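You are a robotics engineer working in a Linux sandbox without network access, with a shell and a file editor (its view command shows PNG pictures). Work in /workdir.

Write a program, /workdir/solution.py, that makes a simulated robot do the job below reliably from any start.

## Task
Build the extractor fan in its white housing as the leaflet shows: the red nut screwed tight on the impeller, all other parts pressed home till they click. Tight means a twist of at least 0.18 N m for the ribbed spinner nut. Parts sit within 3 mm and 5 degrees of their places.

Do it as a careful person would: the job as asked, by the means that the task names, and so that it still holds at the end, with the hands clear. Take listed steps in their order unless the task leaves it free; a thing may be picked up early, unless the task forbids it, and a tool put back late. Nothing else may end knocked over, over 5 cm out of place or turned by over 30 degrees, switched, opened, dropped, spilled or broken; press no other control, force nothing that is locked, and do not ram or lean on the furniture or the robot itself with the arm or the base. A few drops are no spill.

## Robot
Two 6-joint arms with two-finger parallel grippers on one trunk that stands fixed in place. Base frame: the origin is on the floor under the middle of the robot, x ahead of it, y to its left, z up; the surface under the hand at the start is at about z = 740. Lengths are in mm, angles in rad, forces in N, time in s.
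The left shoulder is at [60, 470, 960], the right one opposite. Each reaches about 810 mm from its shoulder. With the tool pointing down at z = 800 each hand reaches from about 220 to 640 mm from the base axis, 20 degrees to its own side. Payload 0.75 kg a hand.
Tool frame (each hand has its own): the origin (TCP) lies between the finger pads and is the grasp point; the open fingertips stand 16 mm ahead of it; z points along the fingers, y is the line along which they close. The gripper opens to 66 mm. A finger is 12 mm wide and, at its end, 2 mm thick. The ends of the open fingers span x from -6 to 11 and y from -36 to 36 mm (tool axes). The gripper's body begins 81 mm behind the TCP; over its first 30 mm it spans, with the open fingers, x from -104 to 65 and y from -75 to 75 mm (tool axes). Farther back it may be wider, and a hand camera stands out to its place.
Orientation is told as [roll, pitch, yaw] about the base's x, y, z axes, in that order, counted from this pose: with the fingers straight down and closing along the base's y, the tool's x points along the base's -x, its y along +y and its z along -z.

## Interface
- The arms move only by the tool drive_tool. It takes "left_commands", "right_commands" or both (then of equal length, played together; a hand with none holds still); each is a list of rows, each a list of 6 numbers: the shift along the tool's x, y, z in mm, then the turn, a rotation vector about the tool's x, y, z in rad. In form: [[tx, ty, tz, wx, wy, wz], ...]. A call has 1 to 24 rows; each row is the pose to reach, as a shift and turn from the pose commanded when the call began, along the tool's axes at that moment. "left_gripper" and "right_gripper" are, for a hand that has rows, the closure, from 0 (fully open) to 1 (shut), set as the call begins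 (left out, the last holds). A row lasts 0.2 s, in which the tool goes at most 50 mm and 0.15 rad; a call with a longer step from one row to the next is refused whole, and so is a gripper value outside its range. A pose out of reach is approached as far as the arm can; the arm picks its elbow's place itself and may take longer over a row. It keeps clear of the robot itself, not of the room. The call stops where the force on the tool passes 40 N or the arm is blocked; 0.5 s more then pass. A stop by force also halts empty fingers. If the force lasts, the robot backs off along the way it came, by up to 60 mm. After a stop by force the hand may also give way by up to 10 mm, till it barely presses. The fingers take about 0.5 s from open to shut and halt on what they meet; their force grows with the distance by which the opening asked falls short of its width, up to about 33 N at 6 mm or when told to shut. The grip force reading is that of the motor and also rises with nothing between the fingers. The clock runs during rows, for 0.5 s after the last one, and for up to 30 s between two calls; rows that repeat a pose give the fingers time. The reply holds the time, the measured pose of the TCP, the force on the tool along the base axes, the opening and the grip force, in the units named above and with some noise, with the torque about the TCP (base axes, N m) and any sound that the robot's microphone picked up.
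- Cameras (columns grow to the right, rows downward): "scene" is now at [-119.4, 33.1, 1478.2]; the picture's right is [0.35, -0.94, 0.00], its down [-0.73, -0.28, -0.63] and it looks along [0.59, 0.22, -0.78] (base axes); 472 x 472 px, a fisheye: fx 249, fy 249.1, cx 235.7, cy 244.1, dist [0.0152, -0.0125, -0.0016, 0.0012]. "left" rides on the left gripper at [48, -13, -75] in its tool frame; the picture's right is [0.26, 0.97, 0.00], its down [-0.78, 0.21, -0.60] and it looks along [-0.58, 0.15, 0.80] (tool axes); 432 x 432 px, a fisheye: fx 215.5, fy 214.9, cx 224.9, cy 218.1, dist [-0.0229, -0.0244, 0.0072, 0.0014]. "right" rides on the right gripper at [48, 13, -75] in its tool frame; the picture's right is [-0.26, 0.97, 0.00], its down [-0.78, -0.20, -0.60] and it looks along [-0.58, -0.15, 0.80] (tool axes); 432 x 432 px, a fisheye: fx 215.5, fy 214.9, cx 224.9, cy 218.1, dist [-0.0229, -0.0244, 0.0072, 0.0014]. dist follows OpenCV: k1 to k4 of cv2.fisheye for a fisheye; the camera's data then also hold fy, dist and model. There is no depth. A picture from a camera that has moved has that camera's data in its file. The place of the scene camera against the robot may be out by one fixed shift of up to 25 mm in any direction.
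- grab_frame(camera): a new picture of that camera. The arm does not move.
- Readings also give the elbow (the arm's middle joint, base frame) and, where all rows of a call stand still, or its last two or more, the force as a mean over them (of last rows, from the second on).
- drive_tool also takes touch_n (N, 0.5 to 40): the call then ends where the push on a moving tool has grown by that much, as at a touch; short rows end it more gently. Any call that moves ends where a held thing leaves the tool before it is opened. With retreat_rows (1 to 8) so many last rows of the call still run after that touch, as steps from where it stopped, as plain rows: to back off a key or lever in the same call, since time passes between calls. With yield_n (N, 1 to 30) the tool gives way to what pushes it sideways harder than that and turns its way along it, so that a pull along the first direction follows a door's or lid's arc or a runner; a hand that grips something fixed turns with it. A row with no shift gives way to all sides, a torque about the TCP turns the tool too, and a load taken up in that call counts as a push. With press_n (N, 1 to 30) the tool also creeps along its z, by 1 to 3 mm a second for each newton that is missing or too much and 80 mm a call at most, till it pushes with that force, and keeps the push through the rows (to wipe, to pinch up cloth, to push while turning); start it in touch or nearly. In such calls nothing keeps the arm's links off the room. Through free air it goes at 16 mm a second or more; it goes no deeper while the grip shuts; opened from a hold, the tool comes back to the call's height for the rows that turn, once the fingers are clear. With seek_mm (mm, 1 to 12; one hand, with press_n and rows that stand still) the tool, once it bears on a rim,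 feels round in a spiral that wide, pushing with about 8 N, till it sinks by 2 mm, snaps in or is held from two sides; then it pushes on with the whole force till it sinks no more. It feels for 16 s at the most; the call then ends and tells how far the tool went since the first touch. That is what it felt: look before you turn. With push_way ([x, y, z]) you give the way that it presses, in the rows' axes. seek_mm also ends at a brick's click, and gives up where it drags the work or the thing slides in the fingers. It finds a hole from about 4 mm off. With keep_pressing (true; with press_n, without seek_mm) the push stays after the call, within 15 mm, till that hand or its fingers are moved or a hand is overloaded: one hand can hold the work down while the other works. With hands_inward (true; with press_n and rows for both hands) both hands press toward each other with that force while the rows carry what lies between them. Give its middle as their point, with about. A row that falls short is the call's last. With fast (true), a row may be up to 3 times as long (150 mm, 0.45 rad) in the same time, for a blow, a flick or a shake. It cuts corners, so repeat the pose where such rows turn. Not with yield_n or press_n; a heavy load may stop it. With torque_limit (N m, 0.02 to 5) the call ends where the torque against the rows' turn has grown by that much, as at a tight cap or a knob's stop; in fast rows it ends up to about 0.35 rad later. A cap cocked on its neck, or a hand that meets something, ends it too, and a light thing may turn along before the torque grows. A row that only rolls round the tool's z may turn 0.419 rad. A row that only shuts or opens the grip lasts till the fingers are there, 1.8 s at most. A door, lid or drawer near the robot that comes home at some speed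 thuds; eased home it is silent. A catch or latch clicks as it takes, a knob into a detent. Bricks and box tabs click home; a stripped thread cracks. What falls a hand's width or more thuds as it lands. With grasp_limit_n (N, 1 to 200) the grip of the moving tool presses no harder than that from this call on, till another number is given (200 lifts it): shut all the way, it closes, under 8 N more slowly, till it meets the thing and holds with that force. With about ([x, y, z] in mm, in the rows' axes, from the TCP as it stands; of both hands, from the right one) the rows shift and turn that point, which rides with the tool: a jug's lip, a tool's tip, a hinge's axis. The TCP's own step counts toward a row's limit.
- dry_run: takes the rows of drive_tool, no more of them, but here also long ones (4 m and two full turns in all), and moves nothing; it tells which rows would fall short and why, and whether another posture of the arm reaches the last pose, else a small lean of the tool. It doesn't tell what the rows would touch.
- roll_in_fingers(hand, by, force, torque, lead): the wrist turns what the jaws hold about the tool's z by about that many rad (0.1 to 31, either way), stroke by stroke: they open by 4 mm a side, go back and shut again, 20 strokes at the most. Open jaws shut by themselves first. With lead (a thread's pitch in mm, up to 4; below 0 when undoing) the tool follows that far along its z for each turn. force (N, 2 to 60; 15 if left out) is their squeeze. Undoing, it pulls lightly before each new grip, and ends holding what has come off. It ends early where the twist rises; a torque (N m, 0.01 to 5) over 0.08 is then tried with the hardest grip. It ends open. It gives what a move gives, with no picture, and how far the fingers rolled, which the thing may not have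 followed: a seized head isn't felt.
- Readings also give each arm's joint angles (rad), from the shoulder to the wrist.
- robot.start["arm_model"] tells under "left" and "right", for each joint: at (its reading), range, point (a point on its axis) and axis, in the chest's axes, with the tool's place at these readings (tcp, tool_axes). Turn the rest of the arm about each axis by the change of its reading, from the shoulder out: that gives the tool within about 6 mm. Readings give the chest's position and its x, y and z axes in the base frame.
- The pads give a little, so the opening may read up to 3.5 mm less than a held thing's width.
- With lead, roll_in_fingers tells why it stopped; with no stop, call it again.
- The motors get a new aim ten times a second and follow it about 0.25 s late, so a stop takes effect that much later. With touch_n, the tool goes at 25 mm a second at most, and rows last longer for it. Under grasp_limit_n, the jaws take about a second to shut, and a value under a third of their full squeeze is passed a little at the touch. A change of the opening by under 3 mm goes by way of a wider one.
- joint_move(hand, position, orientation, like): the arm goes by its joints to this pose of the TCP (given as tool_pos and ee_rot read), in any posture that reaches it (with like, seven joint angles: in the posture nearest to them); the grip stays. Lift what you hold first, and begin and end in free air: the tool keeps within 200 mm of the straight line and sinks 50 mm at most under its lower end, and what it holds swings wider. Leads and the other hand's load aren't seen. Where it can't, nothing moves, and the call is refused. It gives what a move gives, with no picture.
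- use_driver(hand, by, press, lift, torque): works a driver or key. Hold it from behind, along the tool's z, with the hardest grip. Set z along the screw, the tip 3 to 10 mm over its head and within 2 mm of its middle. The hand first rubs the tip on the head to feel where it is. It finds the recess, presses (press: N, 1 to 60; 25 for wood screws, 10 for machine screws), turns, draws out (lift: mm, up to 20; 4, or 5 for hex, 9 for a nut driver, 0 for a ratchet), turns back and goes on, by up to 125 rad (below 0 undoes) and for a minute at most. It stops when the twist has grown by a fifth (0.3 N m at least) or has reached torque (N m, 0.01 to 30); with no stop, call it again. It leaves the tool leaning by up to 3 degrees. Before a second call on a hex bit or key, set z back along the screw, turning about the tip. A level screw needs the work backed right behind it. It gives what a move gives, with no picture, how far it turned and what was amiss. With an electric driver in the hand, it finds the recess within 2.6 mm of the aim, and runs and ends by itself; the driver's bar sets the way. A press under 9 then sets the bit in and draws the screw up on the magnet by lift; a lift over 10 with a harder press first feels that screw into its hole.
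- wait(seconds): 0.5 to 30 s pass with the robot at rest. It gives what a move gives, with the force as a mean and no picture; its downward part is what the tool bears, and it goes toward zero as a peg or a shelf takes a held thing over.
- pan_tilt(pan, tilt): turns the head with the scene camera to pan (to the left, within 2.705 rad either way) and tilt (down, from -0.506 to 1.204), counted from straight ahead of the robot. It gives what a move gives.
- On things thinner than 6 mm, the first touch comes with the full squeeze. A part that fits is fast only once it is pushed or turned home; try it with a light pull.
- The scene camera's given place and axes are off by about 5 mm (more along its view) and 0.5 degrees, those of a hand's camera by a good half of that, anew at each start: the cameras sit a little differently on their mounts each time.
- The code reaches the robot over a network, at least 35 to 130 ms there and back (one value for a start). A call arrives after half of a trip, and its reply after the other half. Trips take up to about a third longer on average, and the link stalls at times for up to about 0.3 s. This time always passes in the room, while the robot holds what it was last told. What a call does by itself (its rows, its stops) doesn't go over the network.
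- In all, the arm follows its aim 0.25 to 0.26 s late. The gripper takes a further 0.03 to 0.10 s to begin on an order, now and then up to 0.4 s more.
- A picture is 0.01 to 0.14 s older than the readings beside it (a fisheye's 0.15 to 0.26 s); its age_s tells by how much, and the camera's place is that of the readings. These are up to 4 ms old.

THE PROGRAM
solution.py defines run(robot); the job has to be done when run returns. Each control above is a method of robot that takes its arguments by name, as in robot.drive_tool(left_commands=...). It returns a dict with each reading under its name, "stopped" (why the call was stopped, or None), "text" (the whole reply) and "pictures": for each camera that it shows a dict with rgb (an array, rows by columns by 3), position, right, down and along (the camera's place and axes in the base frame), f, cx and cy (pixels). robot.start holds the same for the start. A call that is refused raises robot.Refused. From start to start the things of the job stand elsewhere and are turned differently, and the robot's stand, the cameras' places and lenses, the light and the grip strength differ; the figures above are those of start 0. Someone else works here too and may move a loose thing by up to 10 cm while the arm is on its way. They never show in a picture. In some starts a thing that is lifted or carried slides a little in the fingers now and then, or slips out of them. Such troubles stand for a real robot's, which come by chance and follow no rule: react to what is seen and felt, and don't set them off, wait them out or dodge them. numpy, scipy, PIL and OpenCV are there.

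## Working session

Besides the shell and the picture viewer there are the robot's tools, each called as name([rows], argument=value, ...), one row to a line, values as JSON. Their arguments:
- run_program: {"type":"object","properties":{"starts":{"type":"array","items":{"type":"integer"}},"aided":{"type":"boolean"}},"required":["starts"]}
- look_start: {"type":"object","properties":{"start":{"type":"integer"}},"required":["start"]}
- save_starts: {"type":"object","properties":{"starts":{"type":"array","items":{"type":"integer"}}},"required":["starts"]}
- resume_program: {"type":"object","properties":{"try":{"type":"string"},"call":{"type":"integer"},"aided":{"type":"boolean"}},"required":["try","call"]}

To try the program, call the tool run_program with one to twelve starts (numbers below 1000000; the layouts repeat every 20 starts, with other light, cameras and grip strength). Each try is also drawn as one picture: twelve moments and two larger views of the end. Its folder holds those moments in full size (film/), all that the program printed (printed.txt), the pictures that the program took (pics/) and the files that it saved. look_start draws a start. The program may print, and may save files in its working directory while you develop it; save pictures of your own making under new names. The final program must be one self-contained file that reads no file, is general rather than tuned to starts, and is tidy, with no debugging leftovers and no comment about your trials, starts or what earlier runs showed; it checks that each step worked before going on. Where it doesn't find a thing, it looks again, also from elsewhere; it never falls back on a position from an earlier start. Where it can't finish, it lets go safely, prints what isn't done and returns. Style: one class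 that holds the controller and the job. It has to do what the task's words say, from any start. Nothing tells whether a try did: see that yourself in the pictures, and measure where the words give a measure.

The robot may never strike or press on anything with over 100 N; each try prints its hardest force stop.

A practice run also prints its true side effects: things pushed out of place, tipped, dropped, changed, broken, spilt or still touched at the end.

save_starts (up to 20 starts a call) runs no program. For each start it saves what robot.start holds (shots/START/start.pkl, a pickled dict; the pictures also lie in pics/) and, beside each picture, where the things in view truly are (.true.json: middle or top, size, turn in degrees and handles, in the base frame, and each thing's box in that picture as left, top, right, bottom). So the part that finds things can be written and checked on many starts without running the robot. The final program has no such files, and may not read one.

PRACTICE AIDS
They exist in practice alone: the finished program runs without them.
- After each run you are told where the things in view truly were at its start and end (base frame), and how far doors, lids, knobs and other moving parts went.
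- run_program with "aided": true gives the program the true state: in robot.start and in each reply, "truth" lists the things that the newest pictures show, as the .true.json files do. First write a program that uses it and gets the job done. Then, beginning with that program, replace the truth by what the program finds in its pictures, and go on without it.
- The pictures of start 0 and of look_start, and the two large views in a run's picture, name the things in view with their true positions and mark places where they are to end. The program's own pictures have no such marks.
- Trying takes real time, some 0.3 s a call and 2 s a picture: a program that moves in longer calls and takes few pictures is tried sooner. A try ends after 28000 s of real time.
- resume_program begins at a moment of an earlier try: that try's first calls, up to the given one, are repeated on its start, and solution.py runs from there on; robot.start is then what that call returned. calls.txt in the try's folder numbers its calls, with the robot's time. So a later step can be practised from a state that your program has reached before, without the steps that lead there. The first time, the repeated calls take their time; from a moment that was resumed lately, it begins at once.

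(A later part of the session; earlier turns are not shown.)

```bash
cd /workdir && cat src/e_seeing.py src/h_slats.py src/i_build.py dev/hooks.py; cat dev/e17.py dev/e20.py dev/e14.py dev/e18.py dev/e19.py
```

```text
    # ------------------------------------------------------------ seeing and calibrating

    def look(self, hand):
        """A picture from a hand at rest, with the camera's true pose and both hands as things that hide others."""
        arm = self.arms[hand]
        self.call('wait', seconds=.5)
        picture = make_picture(self.call('grab_frame', camera=hand)['pictures'][hand])
        picture.hand, picture.q = hand, arm.q.copy()
        picture.pose = self.tool(hand) @ arm.mount
        picture.blockers = [(body, T, 1.5) for body, T in self.hand_bodies(hand)[:2] + self.hand_bodies(OTHER[hand])]
        self.note('picture', picture)
        return picture

    def viewpoint(self, hand, target, distance, axes, below=0.):
        """The tool pose with these axes whose camera sees `target` from that far, `below` degrees under its axis."""
        camera = pose(axes) @ self.arms[hand].mount
        sight = rotation(np.radians(below) * axes[:, 1]) @ camera[:3, 2]
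        return pose(axes, target - distance * sight - camera[:3, 3])

    def drawn_in(self, hand, goal):
        """A pose, shifted toward the shoulder as far as the arm needs it."""
        poses = [shift(*way * unit(SHOULDER[hand] - goal[:3, 3])[:2]) @ goal for way in range(0, 200, 5)]
        return next((T for T in poses if self.reachable(hand, T)), goal)

    def sight_housing(self, picture, rough):
        """Fits the housing in a picture and keeps the camera's pose against it for the calibration."""
        T, loose = self.housing, np.array([30, 30, 30, .2, .2, .2])
        if rough:
            edges, pixels = slide_into_place(picture, HOUSING, T, 44, (-.1, -.05, 0, .05, .1), (.92, 1, 1.08))
            if pixels is None:
                return False
            T = pose_from_pixels(picture, edges.points, pixels, T, np.array([3, 3, 3, .006, .006, .006]))
        found = fit([picture], HOUSING, T, loose, (10, 7, 5, 3, 2, 2) if rough else (6, 4, 2.5, 2))
        self.note('housing', picture.hand, found.share, found.count)
        if found.share < .45 or found.count < 80:
            return False
        noise = np.linalg.inv(found.information + np.diag(loose ** -2)) + np.diag([.2] * 3 + [.001] * 3) ** 2
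        self.sightings.append(Record(hand=picture.hand, q=picture.q, seen=inverse(picture.pose) @ found.pose,
                                     whiten=np.linalg.cholesky(np.linalg.inv(noise)).T))
        return True

    def calibrate(self):
        """Fits joint offsets, camera mounts and the housing's pose to all sightings."""
        spread = np.r_[30, 30, 4, .05, np.tile([.03, .02, .04, .08, .08, .08, 2, 2, 2, .006, .006, .006], 2)]
        sagged = [self.true_angles(s.hand, s.q, 0.) for s in self.sightings]

        def unpack(x):
            housing = pose(rot_z(x[3]), x[:3] + [575, 0, TABLE + PLATE])
            return housing, {hand: (x[at:at + 6], MOUNT[hand] @ from_twist(x[at + 6:at + 12]))
                             for hand, at in zip(HANDS, (4, 16))}

        def errors(x):
            housing, arms = unpack(x)
            return np.array([s.whiten @ to_twist(inverse(forward(s.hand, q + arms[s.hand][0]) @ arms[s.hand][1] @ s.seen)
                                                 @ housing) for s, q in zip(self.sightings, sagged)])

        x, trust = np.zeros(len(spread)), np.ones(len(self.sightings))
        for turn in range(6):
            error = errors(x)
            slope = np.stack([(errors(x + nudge) - error) * 1e3 for nudge in np.diag(spread) * 1e-3], -1)
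            if turn > 1:
                trust = 1 / np.sqrt(1 + norm(error) ** 2 / 25)
            slope = (slope * trust[:, None, None]).reshape(-1, len(x))
            pull = slope.T @ (error * trust[:, None]).ravel() + x / spread
            x = x - spread * np.linalg.solve(slope.T @ slope + np.eye(len(x)), pull)
        self.housing, arms = unpack(x)
        for hand, arm in self.arms.items():
            arm.offset, arm.mount = arms[hand]
        self.note('calibrated', x[:4], np.degrees(x[4:10]), x[10:13], np.degrees(x[16:22]), x[22:25], norm(error))

    def learn_arms(self):
        """Looks at the housing from many sides with each hand, and calibrates on that."""
        views = ((40, 20, 0, 300), (5, 15, 10, 260), (40, 25, 0, 190), (75, 20, -10, 230), (40, 5, -25, 220),
                 (10, 30, 0, 170), (45, 35, 20, 210), (70, 10, 15, 190), (35, 10, 0, 170))
        for hand in HANDS:
            self.reset_aim(hand)
            self.rest(hand)
        for hand in HANDS:
            side = SIDE[hand]
            for number, (heading, lean, sway, distance) in enumerate(views):
                goal = self.viewpoint(hand, self.housing[:3, 3], distance, leaning(-side * heading, lean, side * sway))
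                goal[2, 3] = max(goal[2, 3], TABLE + PLATE + 70)
                self.follow(hand, self.way(hand, self.tool(hand), self.drawn_in(hand, goal), 35.))
                if self.sight_housing(self.look(hand), rough=number < 5):
                    self.calibrate()
            self.rest(hand)
            if sum(sighting.hand == hand for sighting in self.sightings) < 5:
                raise Setback(f'the {hand} camera did not find the housing')

    # ------------------------------------------------------------ finding things

    def model(self, name):
        return stand_model(self.stock) if name == 'stand' else MODELS[name]

    def hiders(self, ignore=()):
        """What may hide a part from a camera."""
        return [(body, T, 1.) for name, T in self.places.items() if name not in ignore
                for body in MODELS[name].bodies or [MODELS[name].hull]]

    def spot(self, pictures, name, places):
        """Searches these places on the table for a thing; notes where it stands, if the pictures leave no doubt."""
        model = self.model(name)
        for picture in pictures:
            if picture.classes is None:
                picture.blockers = picture.blockers + [(HOUSING.hull, self.housing, 3.)]
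                picture.classes = colour_classes(picture, TABLE)
        for T in self.places.values():
            places = places[norm(places[:, :2] - T[:2, 3]) > 25]
        yaws = np.arange(-6, 6) * np.pi / 12 if model.period == np.pi else [0]
        for score, T in search(pictures, model, places, yaws):
            fits = [self.refine(pictures, name, T @ start, (8, 6, 4, 2.5, 1.5), rise=1.) for start in model.starts]
            found = max(fits, key=lambda option: option.count * option.share)
            self.note('spot', name, score, found.share, found.count, found.pose)
            if score > .12 and any(convincing(name, self.refine([picture], name, found.pose)) for picture in pictures):
                self.places[name] = found.pose
                return True
        return False

    def refine(self, pictures, name, T, reaches=(5, 3, 2, 1.5), rise=2.):
        """Fits a part that stands on the table."""
        model = self.model(name)
        spread = np.array([6, 6, rise, 1e-6, 1e-6, .3 if model.period else 1e-6])
        prior = pose(T[:3, :3], np.r_[T[:2, 3], TABLE])
        return fit(pictures, model, T, spread, reaches, self.hiders([name]), prior)

    def survey(self, hand, names):
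        """Looks over one side of the table from above, each time from other places."""
        side, pictures = SIDE[hand], []
        inward, turn = ((0, 0), (120, -15), (60, 15))[self.arms[hand].surveys % 3]
        self.arms[hand].surveys += 1
        for y, z, heading, lean in ((375, 980, 10, -10), (225, 980, 10, -10), (300, 1020, 40, 10), (375, 1020, 70, 10)):
            goal = pose(leaning(-side * (heading + turn), lean), [500 - inward, side * (y - inward), z])
            self.go(hand, self.drawn_in(hand, goal), OPENING)
            pictures.append(self.look(hand))
        for name in names:
            self.spot(pictures, name, grid(np.arange(240, 880, 4.), np.arange(-100, 580, 4.) * side, TABLE))

    def look_around(self, name):
        """Looks from above for a thing about where it was last seen. Tells whether it was found."""
        place, pictures = self.places.pop(name)[:3, 3], []
        hand = min(HANDS, key=lambda option: norm(place - SHOULDER[option]) + 1e3 * bool(self.arms[option].part))
        around = np.arange(-135, 136, 3.)
        for turn in (-15, 20):
            axes = leaning(bearing(hand, place) + turn, 5)
            self.go(hand, self.drawn_in(hand, self.viewpoint(hand, place, 300 if name == 'cover' else 240, axes, 16)),
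                    OPENING)
            pictures.append(self.look(hand))
        return self.spot(pictures, name, grid(place[0] + around, place[1] + around, TABLE))

    def locate(self, name):
        """Finds a loose thing: near where it was, or else anywhere on the table."""
        if name in self.places and self.look_around(name):
            return
        for hand in HANDS[::1 if name in ('motor', 'impeller', 'stand') else -1]:
            self.survey(hand, [name])
            if name in self.places:
                return
        raise Setback(f'the {name} was not found')

    def align(self, picture, blockers):
        """Corrects a picture's camera pose by what it shows of the housing, or of the cover on it."""
        model = MODELS['cover'] if 'cover' in self.seated else HOUSING
        found = fit([picture], model, self.housing, np.array([1, 1, 1, .004, .004, .004]), (5, 3, 2, 1.5), blockers)
        self.note('align', picture.hand, found.share, found.count, to_twist(inverse(self.housing) @ found.pose) * [1, 1, 1, 57, 57, 57])
        if found.count > 40:
            picture.pose = self.housing @ inverse(found.pose) @ picture.pose

    def watch(self, hand, target, busy):
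        """Brings a hand to where its camera sees `target`, clear of the other hand at the poses `busy`."""
        worker = self.arms[OTHER[hand]]
        others = [(body, T) for T in busy for body in finger_bodies(OPENING) + HAND_BODIES] + self.obstacles()
        others += [(MODELS[worker.part].hull, T @ worker.held) for T in busy if worker.part]
        views = product((170, 200, 230, 270), np.roll((60, 75, 45, 90, 30), -2 * self.setbacks), (37, 45, 30, 20))
        for distance, heading, lean in views:
            goal = self.viewpoint(hand, target, distance, leaning(-SIDE[hand] * heading, lean), 12)
            if self.reachable(hand, goal) and self.room(goal, OPENING, others) > 22:
                self.note('watch', hand, distance, heading, lean)
                self.go(hand, goal, OPENING, first=False)
                return self.bear(hand)
        self.rest(hand)

    def measure(self, name, T, cameras, spread, others=()):
        """Fits a part near pose T, or one of the `others`, in new pictures, as seen against the housing; or None."""
        model = MODELS[name]
        pictures = [self.look(camera) for camera in cameras]
        hiders = self.hiders([name, 'cover'])
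        for picture in pictures:
            self.align(picture, [(model.hull, T, 2.)] + hiders)
        if 'cover' in self.seated:
            hiders += [(tooth, self.housing, 0.) for tooth in MODELS['cover'].teeth]
        spread = np.array(spread) * [1, 1, 1, 1, 1, model.period > 0]
        fits = [fit(pictures, model, guess, spread, (8, 5, 3, 2, 1.5), hiders) for guess in (T, *others)]
        found = max(fits, key=lambda option: option.count * option.share * (1.3 if option is fits[0] else 1))
        self.note('measure', name, found.share, found.count, to_twist(inverse(T) @ found.pose) * [1, 1, 1, 57, 57, 57],
                  inverse(self.housing) @ found.pose, [int(f.count * f.share) for f in fits])
        return found.pose if convincing(name, found) else None

    def measure_held(self, hand, cameras=HANDS):
        """Finds how a part sits in the fingers, in which it may have slid or turned."""
        arm = self.arms[hand]
        self.bear(hand)
        tool = self.tool(hand)
        slat = arm.part in SLATS
        slides = [tool @ pose(rot_y(angle), TIP - rot_y(angle) @ TIP) @ arm.held for angle in (-.12, .12)]
        slides += [tool @ arm.held @ shift(y=y) for y in (-12, -6, 6, 12) if slat] + [shift(z=-6) @ tool @ arm.held]
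        spread = [1, 4, 3, .06, .003, .006] if slat else [4, 4, 4, .06, .06, .06]
        found = self.measure(arm.part, tool @ arm.held, cameras, spread, slides)
        if found is not None:
            arm.held = inverse(self.tool(hand)) @ found
        return found is not None

    # ------------------------------------------------------------ the slats

    def least_sway(self, hand, slat, held, elbow):
        """By how many degrees a held slat has to tip about its length for the hand to reach this place; or None."""
        for sway in sorted(range(-20, 21, 2), key=abs):
            tool = tipped(slat, sway, 0, 10) @ inverse(held)
            if all(self.reachable(hand, shift(z=z) @ tool, elbow=elbow) for z in (0, 25)):
                return sway

    def plan_slat(self, hand, name):
        """The grip on the next slat in the stand that needs the least tipping there and in the cover; or None."""
        job, options = JOBS[name], []
        notch = self.places['stand'] @ shift(NOTCHES[self.stock[0]], 0, 10)
        for lean, along, start in product(job.leans, (0, 15, 30, 49), turns(2, 2 * np.pi)):
            axes = leaning(-90, lean)
            held = inverse(pose(axes, job.corner + [0, along, 0] - axes @ TIP))
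            sways = [self.least_sway(hand, notch @ start, held, .45),
                     self.least_sway(hand, self.housing @ shift(*job.seat), held, .55)]
            goal = tipped(notch @ start, sways[0] or 0, 0, 14) @ inverse(held)
            if None not in sways and self.room(goal, 22, self.obstacles(['stand'])) > 12:
                turn = abs(wrap(heading_of(goal) + 90, 360))
                options.append((abs(sways[0]) + abs(sways[1]) + along / 12 + abs(lean - 42) / 20 + turn / 90,
                                Record(goal=goal, held=held, square=not sways[0])))
        return min(options, key=lambda option: option[0])[1] if options else None

    def fetch_slat(self, name):
        """Draws the next slat out of the stand. Gives its seat, tipped as far as the arm's reach demands."""
        hand = JOBS[name].hand
        arm = self.arms[hand]
        for _ in range(6):
            if arm.part:
                seat = self.housing @ shift(*JOBS[name].seat)
                sway = self.least_sway(hand, seat, arm.held, .55)
                return tipped(seat, 20 if sway is None else sway, 0)
            grip = 'stand' in self.places and self.plan_slat(hand, name)
            if not grip:
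                self.locate('stand')
            elif self.close_in(hand, 'stand', grip.goal, 22, (80, 30, 6, 0)) is not None:
                self.bear(hand, rest=0)
                self.set_jaws(hand, 0 if grip.square else 3.5, 4, grasp_limit_n=200)
                self.note('gripped', name, arm.width, self.tool(hand))
                self.lift(hand, 30, 8)
                self.set_jaws(hand, 0, 2)
                if 2 < arm.width < 6:
                    self.stock = self.stock[1:]
                    arm.part, arm.gripped, arm.held = name, arm.width, grip.held
                else:
                    self.set_jaws(hand, 22)
        raise Setback(f'the {name} could not be picked up')

    def slat_entered(self, hand, seat):
        """Whether both ends of the held slat are down in their slots; if not, it is lifted and measured anew."""
        arm = self.arms[hand]
        found = self.measure(arm.part, self.tool(hand) @ arm.held, [OTHER[hand]], [.2, 1, 3, .06, .003, .002])
        if found is not None and apply(inverse(seat) @ found, [[0, -60, 0], [0, 60, 0]])[:, 2].max() < 11:
            return True
        self.lift(hand, 22, 5)
        self.present(hand, seat)
        return False

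    # ------------------------------------------------------------ the job

    def fit_part(self, name):
        """Puts one part in and makes it fast, going on from wherever an earlier attempt left off."""
        hand = JOBS[name].hand
        if name not in self.seated:
            seat = self.fetch_slat(name) if name in SLATS else self.fetch(name)
            self.present(hand, seat)
            if name == 'nut':
                self.start_nut(hand, seat)
            else:
                self.insert(hand, seat)
                self.release(hand)
                self.places[name] = self.housing @ shift(*JOBS[name].seat)
            self.seated.append(name)
            self.note('checkpoint', name.split()[0] + 'in')
        if name == 'nut':
            self.tighten_nut(hand)
        if name == 'impeller' or name in SLATS:
            self.measure(name, self.places[name], HANDS, [.5, 1, 5, .06, .003, .003] if name in SLATS else [3, 3, 3, .05, .05, .05])
        self.press_home(name)

    def fit_all(self):
        """Fits the parts in the leaflet's order, each with a few attempts."""
        for name in JOBS:
            self.setbacks = 0
            while name not in self.done:
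                try:
                    self.fit_part(name)
                    self.done.append(name)
                    self.note('RESULT', name, self.catches)
                    self.note('checkpoint', name.split()[0])
                except (Setback, self.robot.Refused) as reason:
                    self.note('Setback', reason)
                    self.setbacks += 1
                    if self.setbacks > 4:
                        raise
                    print(f'Trying again: {reason}.')

    def withdraw(self):
        """Sets down whatever is still held and takes both hands clear of the work."""
        for hand, arm in self.arms.items():
            with suppress(Setback, self.robot.Refused):
                if arm.part:
                    self.put_down(hand)
            with suppress(Setback, self.robot.Refused):
                self.rest(hand)

    def build(self):
        try:
            self.learn_arms()
            self.survey('right', ('cover', 'nut', 'capacitor', 'timer', 'switch'))
            self.rest('right')
            self.survey('left', ('stand', 'impeller', 'motor'))
            self.note('checkpoint', 'survey')
            self.fit_all()
            print('The fan is built.')
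        except (Setback, self.robot.Refused) as reason:
            print(f'Stopped: {reason}. Not done:', ', '.join(name for name in JOBS if name not in self.done))
        self.withdraw()

import sys as _sys, pickle as _pickle, traceback as _tb, time as _time, base64 as _b64
np.set_printoptions(precision=2,suppress=True,linewidth=220,legacy='1.25')
_LOG=open('log.txt','w'); _PICS=[]
def _fmt(a):
    if isinstance(a,np.ndarray) and a.shape==(4,4): return 'T'+str(np.round(np.r_[a[:3,3],np.degrees(to_twist(a)[3:])],1))
    if isinstance(a,(float,np.floating)): return '%.2f'%a
    return str(a).replace('\n','')
def _state(b): return {k:v for k,v in vars(b).items() if k not in('robot','reply')}
def _note(self,*a):
    if a[0]=='picture':
        p=a[1]; p.index=len(_PICS); _PICS.append(p); p.tools={h:self.tool(h) for h in HANDS}; p.places=dict(self.places); p.held={h:(x.part,x.held) for h,x in self.arms.items()}; a=('picture',p.index,p.hand)
    if a[0]=='checkpoint':
        self.call('wait',seconds=.5); _pickle.dump((self.robot.n,_state(self)),open('ck_%s.pkl'%a[1],'wb'))
    _LOG.write('%.1f c%d '%(self.reply['time'],getattr(self.robot,'n',0))+' '.join(_fmt(x) for x in a)+'\n'); _LOG.flush()
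FanBuilder.note=_note
class _Count:
    def __init__(s,r): s._r=r; s.n=0; s.start=r.start; s.Refused=r.Refused; s.replies=[]; s.last=r.start
    def __getattr__(s,k):
        f=getattr(s._r,k)
        def g(**kw):
            r=f(**kw); s.n+=1
            s.replies.append((k,kw,{a:b for a,b in r.items() if a!='pictures'}))
            if k=='drive_tool':
                for h in HANDS:
                    if h+'_commands' not in kw and norm(np.array(r[h+'_tool_pos'])-s.last[h+'_tool_pos'])>4: _LOG.write('   c%d !! BUMP %s %s\n'%(s.n,h,np.array(r[h+'_tool_pos'])-s.last[h+'_tool_pos']))
            if 'left_tool_pos' in r: s.last=r
            extra=[l for l in r['text'].split('\n') if not any(l.startswith(w) for w in ('left','right','time','chest','head','taken','stops so','waited'))]
            if extra: _LOG.write('   c%d !! %s\n'%(s.n,' | '.join(extra)[:300]))
            if k=='grab_frame' and r.get('truth'):
                T=r['truth']['things'] if isinstance(r['truth'],dict) else r['truth']
                now={(t['name'],*t['centre'],t['yaw'],t['tilt']) for t in T}; new=now-getattr(_Count,'seen',set()); _Count.seen=now|getattr(_Count,'seen',set())
                if new and s.n>8: _LOG.write('   truth '+'; '.join('%s %d %d %d y%d t%d'%((t[0].replace('fan ','').replace(' module','').replace('ribbed spinner ','').replace('grille ',''),)+t[1:]) for t in sorted(new))+'\n')
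            return r
        return g
def _dump(b):
    pics=[{k:(v.astype(np.uint8) if k=='rgb' else None if k=='classes' else v) for k,v in vars(p).items() if not k.startswith('_')} for p in _PICS]
    _pickle.dump(dict(pics=pics,replies=b.robot.replies,state=_state(b)),open('dump.pkl','wb'))
def run(robot):
    b=FanBuilder(_Count(robot))
    if _RESUME:
        _Count.seen={(t['name'],*t['centre'],t['yaw'],t['tilt']) for t in robot.start.get('truth') or []}
        b.robot.n,st=_pickle.loads(_b64.b64decode(_RESUME)); st.pop("sounds",0); b.__dict__.update(st); b.take_reading(robot.start)
    try: experiment(b)
    except Exception: _LOG.write(' '.join('%s:%d'%(f.name,f.lineno) for f in _tb.extract_tb(_sys.exc_info()[2]))+' Error '+repr(_sys.exc_info()[1])+'\n'); print(_tb.format_exc()[-120:])
    _LOG.flush(); _dump(b)
def _nut(b,h='right'):
    T={t['name']:t for t in b.robot.grab_frame(camera=h).get('truth') or []}
    g=lambda n:T[n]['yaw'] if n in T else float('nan')
    n,m,i=g('ribbed spinner nut'),g('fan motor'),g('fan impeller')
    return 'n%.0f m%.0f i%.0f D%.0f z%s'%(n,m,i,(n-m+180)%360-180,T.get('ribbed spinner nut',{}).get('foot_top_z',[0])[0])
def _grip(self, hand, turn):
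    axis = apply(self.places['nut'], [0, 0, 2])
    axes = leaning(bearing(hand, axis) + turn, 48)
    return pose(axes, axis + 4 * unit(axes[:, 2] * [1, 1, 0]) - axes @ TIP)
FanBuilder.nut_grip=_grip
def _tw(b):
    r=b.reply; A=Rotation.from_euler('xyz',r['right_ee_rot']).as_matrix()@DOWN
    return 'tw%.2f Mz%.2f F%s ff%.1f'%(np.array(r['right_moment'])@A[:,2]/-A[2,2], r['right_moment'][2], np.array(r['right_force']).round(), r['right_finger_force'])
def st(b,h,mode,cuts=(-38,),firm=0,step=5.5,force=2.,each=False,**opt):
    arm=b.arms[h]; b.press_home('nut'); b.surround_nut(h,38); z0=apply(b.tool(h),TIP)[2]
    if mode: b.bear(h,1.,width=0,grasp_limit_n=7.5)
    else: b.set_jaws(h,0,2,grasp_limit_n=7.5)
    if firm: b.set_jaws(h,0,2,grasp_limit_n=firm)
    start,axis=b.tool(h),b.housing[:3,3]; t0=b.nut_turn(h); at=0; o=['mode%d f%d t%.0f dz%.1f w%.1f'%(mode,firm,t0,apply(start,TIP)[2]-z0,arm.width)]
    if abs(apply(start,TIP)[2]-b.places['nut'][2,3]-2)<4:
      for c in cuts:
        ok=b.swing(h,[turned(start,rot_z(np.radians(a)),axis) for a in steps(at,c-t0,step)],force=force,**opt); at=c-t0
        o.append('t%.0f w%.1f z%.1f'%(b.nut_turn(h),arm.width,apply(b.tool(h),TIP)[2]-b.places['nut'][2,3]))
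        if each: b.note('  part',o.pop(),_tw(b),b.catches,_nut(b))
        if not ok: break
      o.append(_tw(b))
    b.set_jaws(h,35,1)
    if arm.unsure: b.reset_aim(h)
    n=_nut(b); b.note('stroke',' | '.join(o),b.catches,n)
    z=n.split('z')[1]
    if z!='0': b.places['nut']=b.housing@shift(0,0,float(z)-805)
    return float(n.split('D')[1].split()[0]),float(z)
def experiment(b):
    h='right'; b.places['nut']=b.housing@shift(0,0,16.5); b.lift(h,4); b.watch_nut(h); b.rest('left')
    last=None; same=0
    for k in range(60):
        D,z=st(b,h,k%2,(-38,) if b.places['nut'][2,3]>815.5 else (-15,-38))
        same=same+1 if last is not None and abs(D-last)<6 else 0; last=D
        if z<815 and same>=2: break
    b.note('checkpoint','stall')
    st(b,h,0,firm=15); st(b,h,0,firm=15)
    st(b,h,0,firm=200,force=4.); st(b,h,0,firm=200,force=4.)
    st(b,h,0,cuts=range(32,-39,-6),firm=200,force=4.,each=True)
    st(b,h,0,firm=200,force=4.,step=7.8); st(b,h,0,firm=200,force=4.,step=7.8)
    st(b,h,0,firm=200,force=8.); st(b,h,0,firm=200,force=8.)
    b.note('checkpoint','tight')
def _grip(self, hand, turn):
    axis = apply(self.places['nut'], [0, 0, 2])
    axes = leaning(bearing(hand, axis) + turn, 48)
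    return pose(axes, axis + 4 * unit(axes[:, 2] * [1, 1, 0]) - axes @ TIP)
FanBuilder.nut_grip=_grip
def _tw(b):
    r=b.reply; A=Rotation.from_euler('xyz',r['right_ee_rot']).as_matrix()@DOWN
    return 'tw%.2f Mz%.2f F%s ff%.1f'%(np.array(r['right_moment'])@A[:,2]/-A[2,2], r['right_moment'][2], np.array(r['right_force']).round(), r['right_finger_force'])
def st(b,h,mode,cuts=(-38,),firm=0,step=5.5,force=2.,each=False,**opt):
    arm=b.arms[h]; b.press_home('nut'); b.surround_nut(h,38); z0=apply(b.tool(h),TIP)[2]
    if mode: b.bear(h,1.,width=0,grasp_limit_n=7.5)
    else: b.set_jaws(h,0,2,grasp_limit_n=7.5)
    if firm: b.set_jaws(h,0,2,grasp_limit_n=firm)
    start,axis=b.tool(h),b.housing[:3,3]; t0=b.nut_turn(h); at=0; o=['mode%d f%d t%.0f dz%.1f w%.1f'%(mode,firm,t0,apply(start,TIP)[2]-z0,arm.width)]
    if abs(apply(start,TIP)[2]-b.places['nut'][2,3]-2)<4:
      for c in cuts:
        ok=b.swing(h,[turned(start,rot_z(np.radians(a)),axis) for a in steps(at,c-t0,step)],force=force,**opt); at=c-t0
        o.append('t%.0f w%.1f z%.1f'%(b.nut_turn(h),arm.width,apply(b.tool(h),TIP)[2]-b.places['nut'][2,3]))
        if each: b.note('  part',o.pop(),_tw(b),b.catches,_nut(b))
        if not ok: break
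      o.append(_tw(b))
    b.set_jaws(h,35,1)
    if arm.unsure: b.reset_aim(h)
    n=_nut(b); b.note('stroke',' | '.join(o),b.catches,n)
    z=n.split('z')[1]
    if z!='0': b.places['nut']=b.housing@shift(0,0,float(z)-805)
    return float(n.split('D')[1].split()[0]),float(z)

def tq(b,h,t0,t1,step,force,limit,press=None):
    arm=b.arms[h]; b.press_home('nut')
    for k in range(3):
        b.surround_nut(h,t0); b.set_jaws(h,0,2,grasp_limit_n=7.5)
        if abs(apply(b.tool(h),TIP)[2]-b.places['nut'][2,3]-2)<2.5: break
        b.set_jaws(h,35,1)
    b.set_jaws(h,0,2,grasp_limit_n=200); b.bear(h,force); w=arm.width
    start,axis=b.tool(h),b.housing[:3,3]; opt={}
    if press: opt=dict(press_n=press,push_way=(forward(h,arm.aim)[:3,:3].T@[0,0,-1.]).tolist())
    if limit: opt['torque_limit']=limit
    b.swing(h,[turned(start,rot_z(np.radians(a)),axis) for a in steps(0,t1-t0,step)],force=force,**opt)
    o='t%d..%.0f w%.1f>%.1f z%.1f>%.1f %s %s'%(t0,b.nut_turn(h),w,arm.width,apply(start,TIP)[2]-814,apply(b.tool(h),TIP)[2]-814,b.stop[:30],_tw(b))
    b.bear(h,1.); b.set_jaws(h,35,1); b.reset_aim(h)
    b.note('tq F%s lim%s p%s'%(force,limit,press),o,b.catches,_nut(b))
def experiment(b):
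    h='right'; b.places['nut']=b.housing@shift(0,0,9.2); b.catches=1
    for x in HANDS: b.arms[x].aim=b.arms[x].q+slack(x,b.arms[x].q)[0]
    b.reset_aim(h)
    tq(b,h,30,12,3,4.,.1); tq(b,h,10,-8,3,4.,.1); tq(b,h,-10,-28,3,4.,.1)
    for lim in (.1,.15,.2,.2,.25,.25): tq(b,h,30,-30,3,4.,lim)
    for F,lim in ((9.,.25),(9.,.3),(14.,.3),(14.,.35)): tq(b,h,30,-30,4,F,lim)
    for p in (8,14): tq(b,h,30,-30,4,2.,.4,p)
def experiment(b):
    if not _RESUME: return b.build()
    try: b.fit_all()
    except Setback as e: print('Stopped',e)
    b.withdraw()
def experiment(b):
    for n in list(JOBS)[3:]: b.done.append(n)
    b.build() if not _RESUME else b.fit_all()
def experiment(b):
    for n in list(JOBS)[:6]: b.done.append(n)
    b.build() if not _RESUME else b.fit_all()
```

```bash
cd /workdir && cat src/c_models.py; cat lg.sh st.sh dev/ed.py
```

```text
# ---------------------------------------------------------------- the things

TABLE = 740.
PLATE = 65.                                                          # top of the housing above the table
ANY, BRIGHT, DARK = np.zeros(3), np.full(3, 1 / 3), np.full(3, -1 / 3)
WHITE_ON_BLUE, DARK_ON_WHITE, WARM = np.array([1, 0, -.3]), np.array([0, 0, -1.]), np.array([.8, 0, -.8])
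RED, GREEN = np.array([.8, -.4, -.4]), np.array([-.5, 1, -.5])
NOTCHES = np.arange(-2, 3) * 28.                                     # where the slats stand in their stand
SLOTS = np.arange(2, -3, -1) * 19.                                   # and where in the cover
SLATS = tuple(f'{order} slat' for order in ('first', 'second', 'third', 'fourth', 'fifth'))


def finger_bodies(width):
    shape = ((-90, -26, 24, 0, 28), (-45, -30, 30, 0, 27), (16.5, -3, 10, 0, 2.5))
    return [solid(*[(z, rectangle((x1 - x0) / 2, (y1 - y0) / 2, ((x0 + x1) / 2, side * (width + y0 + y1) / 2)))
                    for z, x0, x1, y0, y1 in shape]) for side in (1, -1)]


HAND_BODIES = [prism(rectangle(28, 76), -135, -78), prism(rectangle(22, 38, (44, 0)), -100, -71),
               prism(rectangle(40, 36, (-65, 0)), -135, -81), prism(rectangle(32, 40), -240, -135)]


def skin(bodies, spacing=10.):
    """Points along the edges of some bodies."""
    return np.unique(np.concatenate([np.linspace(start, end, int(norm(end - start) / spacing) + 2)
                                     for body in bodies for start, end in zip(body.start, body.end)]).round(1), axis=0)


@lru_cache(None)
def hand_skin(width):
    return np.concatenate([skin(finger_bodies(width), 5.), skin(HAND_BODIES)])


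def distance(body, T, points):
    """The least distance from points to a convex body at pose T; a little short beside its edges."""
    local = apply(inverse(T), points)
    low, high = body.corners.min(0), body.corners.max(0)
    boxed = np.maximum(low - local, local - high).max(1)
    near = boxed < max(boxed.min(), 0) + 25
    return np.maximum((local[near] @ body.normal.T - body.offset).max(1), boxed[near]).min()


def clearance(points, obstacles):
    """How far points stay from the obstacles and the table, to which they may come a little nearer."""
    return min([points[:, 2].min() - TABLE + 6] + [distance(body, T, points) for body, T in obstacles])


def ring(radius, height, corners=10):
    return np.c_[circle(radius, corners=corners), np.full(corners, height)]


def grid(xs, ys, height):
    return np.array([[x, y, height] for x in xs for y in ys], float)


def frame(half_x, half_y, height):
    """Corners and middles of the sides of a level rectangle."""
    return np.delete(grid((-half_x, 0, half_x), (-half_y, 0, half_y), height), 4, 0)


def turns(count, period):
    return [pose(rot_z(period * k / count)) for k in range(count)]


def plain_model(body, colour, marks, period, knobs=(), knob_colour=ANY):
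    """A convex part of one colour, with `knobs` on it; `period` is the turn after which it looks the same, 0 if round."""
    def edges(eye):
        return [(*silhouette(body, eye), colour)] + [(*silhouette(knob, eye), knob_colour) for knob in knobs]
    return Record(edges=edges, bodies=[body, *knobs], hull=body, marks=marks, period=period,
                  starts=turns(12, period) if period else [np.eye(4)])


def block(half_x, half_y, height):
    """A box with a bevel round its foot."""
    outline = rectangle(half_x, half_y)
    return solid((0, rectangle(half_x - 1.4, half_y - 1.4)), (1.4, outline), (height, outline))


def housing_model():
    sockets = [prism(circle(12.2, (0, 72.2)), 0, 6.7), prism(rectangle(23.45, 11.4, (0, -72.2)), 0, 6.7),
               prism(rectangle(12.3, 17.35, (-72.1, 0)), 0, 6.9)]
    plate = prism(rectangle(93.1, 93.1), -2.8, 0)

    def edges(eye):
        return ([(*silhouette(socket, eye), DARK_ON_WHITE) for socket in sockets]
                + [(*silhouette(plate, eye), WHITE_ON_BLUE), (*loop(circle(50.4, corners=72), 0), DARK)])
    posts = [prism(rectangle(8, 8, centre), 0, 13) for centre in rectangle(82, 82)]
    return Record(edges=edges, bodies=sockets, hull=prism(rectangle(93.1, 93.1), -PLATE, 0), posts=posts)


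def motor_model():
    can = turned_body((0, 21), (29, 21), (30, 20))
    boss = turned_body((30, 9), (36.3, 9), (37, 8.3))
    shaft = turned_body((37, 4), (71, 4), (72, 3))

    def edges(eye):
        band = [(*loop(circle(21.1), height)[:2], np.tile([0, 0, way], (32, 1)), DARK_ON_WHITE)
                for height, way in ((14.9, -1), (22.7, 1))]
        return band + [(*silhouette(can, eye), ANY), (*silhouette(boss, eye), DARK), (*silhouette(shaft, eye), ANY)]
    return Record(edges=edges, bodies=[can, boss, shaft], hull=turned_body((0, 21), (30, 21), (72, 4)), period=0,
                  starts=[np.eye(4)],
                  marks=[('grey', ring(15, 30)), ('dark', ring(7, 34)), ('table', ring(38, 20))])


def impeller_model():
    hub, neck = turned_body((0, 18), (15.5, 18)), turned_body((15.5, 13.6), (25.3, 13.6), (26, 12.9))
    strip = rectangle(14.7, .5, (32.8, 0))
    blades = [solid(*[(height, strip @ rot_z(angle + lag)[:2, :2].T) for height, lag in ((2.8, -.63), (15.6, 0))])
              for angle in np.arange(7) * 2 * np.pi / 7]

    def edges(eye):
        return ([(*silhouette(body, eye), ANY) for body in blades + [neck]]
                + [(*loop(circle(17.8), 15.3), ANY), (*loop(circle(4.3), 26), DARK)])
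    return Record(edges=edges, bodies=blades + [hub, neck], hull=turned_body((0, 48), (16, 48), (26, 14)),
                  period=2 * np.pi / 7, starts=turns(4, 2 * np.pi / 7),
                  marks=[('grey', ring(10, 26)), ('grey', ring(32, 9, 16)), ('table', ring(58, 8))])


def cover_model():
    shell = prism(rectangle(93.1, 93.1), 0, 42)
    teeth = [prism(rectangle(6.5, 3.8, (x, y)), 28, 42) for x in SLOTS[1:] + 9.5 for y in (-60.5, 60.5)]

    def edges(eye):
        start, end, outward = loop(rectangle(56.7, 56.8), 42)
        near = ((start - eye) * outward).sum(1) < 0
        gaps = [loop(rectangle(3, 3.3, (x, y)), 42) for x in SLOTS for y in (-60.5, 60.5)]
        return [(*silhouette(shell, eye), WHITE_ON_BLUE), (start[near], end[near], -outward[near], BRIGHT),
                (*(np.concatenate([gap[k][::2] for gap in gaps]) for k in range(3)), DARK)]
    return Record(edges=edges, bodies=[], hull=shell, period=np.pi, teeth=teeth, starts=turns(2, np.pi),
                  marks=[('white', np.r_[frame(66, 70, 42), frame(84, 84, 42)]), ('table', frame(116, 116, 30)),
                         ('table', frame(20, 20, 42))])


def end_edges(slat, eye):
    """The short edges in the outline of a slat that lies along y."""
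    outline = silhouette(slat, eye)
    return (*(column[abs(outline[0] - outline[1])[:, 1] < 2] for column in outline), ANY)


def slat_model():
    body = solid(*[(height, rectangle(2.5 - bevel, 63.5 - bevel)) for height, bevel in ((0, 1), (1, 0), (19, 0), (20, 1))])

    def edges(eye):
        return [(*silhouette(body, eye), ANY)] + [end_edges(body, eye)] * 2
    return Record(edges=edges, bodies=[body], hull=prism(rectangle(2.5, 63.5), 0, 20), period=np.pi)


@lru_cache(None)
def stand_model(notches):
    """The stand with slats in the given notches."""
    base = prism(rectangle(70, 50), 0, 10)
    cuts = np.r_[-70, (NOTCHES[:, None] + [-3.3, 3.3]).ravel(), 70].reshape(-1, 2)
    blocks = [prism(rectangle((end - start) / 2, 5, ((start + end) / 2, y)), 10, 17)
              for start, end in cuts for y in (-45, 45)]
    slats = [prism(rectangle(2.5, 63.5, (NOTCHES[k], 0)), 10, 29.5) for k in notches]

    def edges(eye):
        return ([(*silhouette(base, eye), WARM)] + [(*silhouette(block, eye), ANY) for block in blocks]
                + [(*loop(rectangle(2.4, 63.4, (NOTCHES[k], 0)), 29.5), BRIGHT) for k in notches]
                + [end_edges(slat, eye) for slat in slats] * 2)
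    return Record(edges=edges, bodies=slats + blocks, hull=prism(rectangle(70, 64), 0, 30), period=np.pi,
                  starts=[shift(x) for x in (0, -28, -14, 14, 28)],
                  marks=[('warm', grid((-66, -42, -14, 14, 42, 66), (-42, 0, 42), 12)),
                         ('table', np.r_[grid((-84, 84), (-40, 0, 40), 12), grid((-42, -14, 14, 42), (-66, 66), 12)])])


HOUSING = housing_model()
MODELS = {
    'motor': motor_model(),
    'impeller': impeller_model(),
    'nut': plain_model(turned_body((0, 11.8), (1.1, 12.9), (10.4, 12.9), (15.8, 7.9)), RED,
                       [('red', ring(8, 11)), ('table', ring(26, 9))], 0),
    'capacitor': plain_model(turned_body((0, 9), (23.7, 9), (25, 8)), WARM,
                             [('warm', np.r_[ring(4, 4, 4), ring(4, 11, 4)]), ('table', ring(24, 13))], 0),
    'timer': plain_model(block(20, 8, 23), GREEN,
                         [('green', grid((-16, -9, 9, 16), (-4, 4), 20)), ('table', frame(32, 20, 15))], np.pi,
                         [prism(circle(4.45, corners=16), 23, 25.2)], -GREEN),
    'switch': plain_model(block(8.9, 14, 22), DARK,
                          [('dark', grid((-5, 5), (-10, 0, 10), 12)), ('table', frame(21, 26, 12))], np.pi,
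                          [prism(circle(2.45, (0, y), 12), 22, 24) for y in (-8, 8)], WARM),
    'cover': cover_model(),
    'stand': stand_model((0, 1, 2, 3, 4)),
    **dict.fromkeys(SLATS, slat_model())}


def convincing(name, found):
    """Whether a fit shows a thing. Grey blades have faint edges; long straight edges also match when far out."""
    needed = {'impeller': .25, 'cover': .46, 'stand': .44, **dict.fromkeys(SLATS, .42)}.get(name, .33)
    return found.share > needed and found.count > 10


def job(hand, across, corner, leans, seat, hover, rim, limit, button):
    """How a part is handled.

    It is `across` wide between the jaws, which take it at one of `leans` with the fingers' lowest corner at `corner`
    (ahead, left, above its foot). It is measured `hover` above its `seat` on the housing, first meets that `rim` above
    it, is pushed with up to `limit` N while held, and after that is pressed at its `button`.
    """
    return Record(hand=hand, across=across, corner=np.array(corner, float), leans=leans, seat=seat, hover=hover,
                  rim=rim, limit=limit, button=button, play=16 if across > 6 else 10)


JOBS = {
    'motor': job('left', 8, (3, 0, 48), (42, 46), (0, 0, -55), 62, 13, 13, (0, 0, 72)),
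    'impeller': job('left', 27.2, (3, 0, 18), (42, 46), (0, 0, -17), 50, 35, 5, None),
    'nut': job('right', 26, (4, 0, 2.5), (46, 50), (0, 0, 9), 22, 8, 0, None),
    'capacitor': job('left', 18, (3, 0, 12), (42, 35, 48, 54), (0, 72.2, 0), 20, 7, 13, (0, 0, 25)),
    'timer': job('right', 16, (3, 0, 12), (42, 35, 46, 30, 50, 25, 54, 58, 62), (0, -72.2, 0), 20, 7, 13, (-10, 0, 23)),
    'switch': job('right', 28, (2, 0, 11.5), (42, 35, 46, 30, 50, 25, 54, 58, 62), (-72.1, 0, 0), 20, 7, 13, (0, 0, 22)),
    'cover': job('right', 36.4, (3, -74.9, 30), (40, 35, 45, 30, 25, 50, 55), (0, 0, 0), 30, 13, 8, (0, -74.9, 42)),
    **{name: job('left', 5, (0, 0, 10), (62, 58, 52, 46, 38, 30, 22), (x, 0, 29), 26, 13, 4, (0, 0, 20))
       for name, x in zip(SLATS, SLOTS)}}
#!/bin/bash
grep -v -E "housing (left|right)|picture|calibrated| go |align|watch${2:+|$2}" $(ls -d /workdir/runs/$1* | head -1)/log.txt | cut -d' ' -f2- | tr -s ' ' | cut -c1-190
#!/bin/bash
for d in /workdir/runs/$1*; do echo "$(basename $d): $(grep -E "RESULT|Error|BUMP|stopped in|heard: .*(pop|thud|crack)|Setback" $d/log.txt | grep -v 'torque grew' | sed -E 's/^[0-9.]+ //; s/ RESULT / /; s/ slat//; s/\(the readings.*//; s/; the comm.*//' | tr -s ' ' | cut -c1-200 | tr '\n' ';')"; done
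def sub(p,old,new):
    s=open(p).read(); assert old in s,(p,old); open(p,'w').write(s.replace(old,new,1))
def cut(p,a,b,new):
    s=open(p).read(); i=s.index(a); j=s.index(b,i) if b else len(s); open(p,'w').write(s[:i]+new+s[j:])
A,B,C,D,E,F,G,H,I=['/workdir/src/'+n+'.py' for n in 'a_geometry b_vision c_models d_control e_seeing f_handling g_job h_slats i_build'.split()]
```

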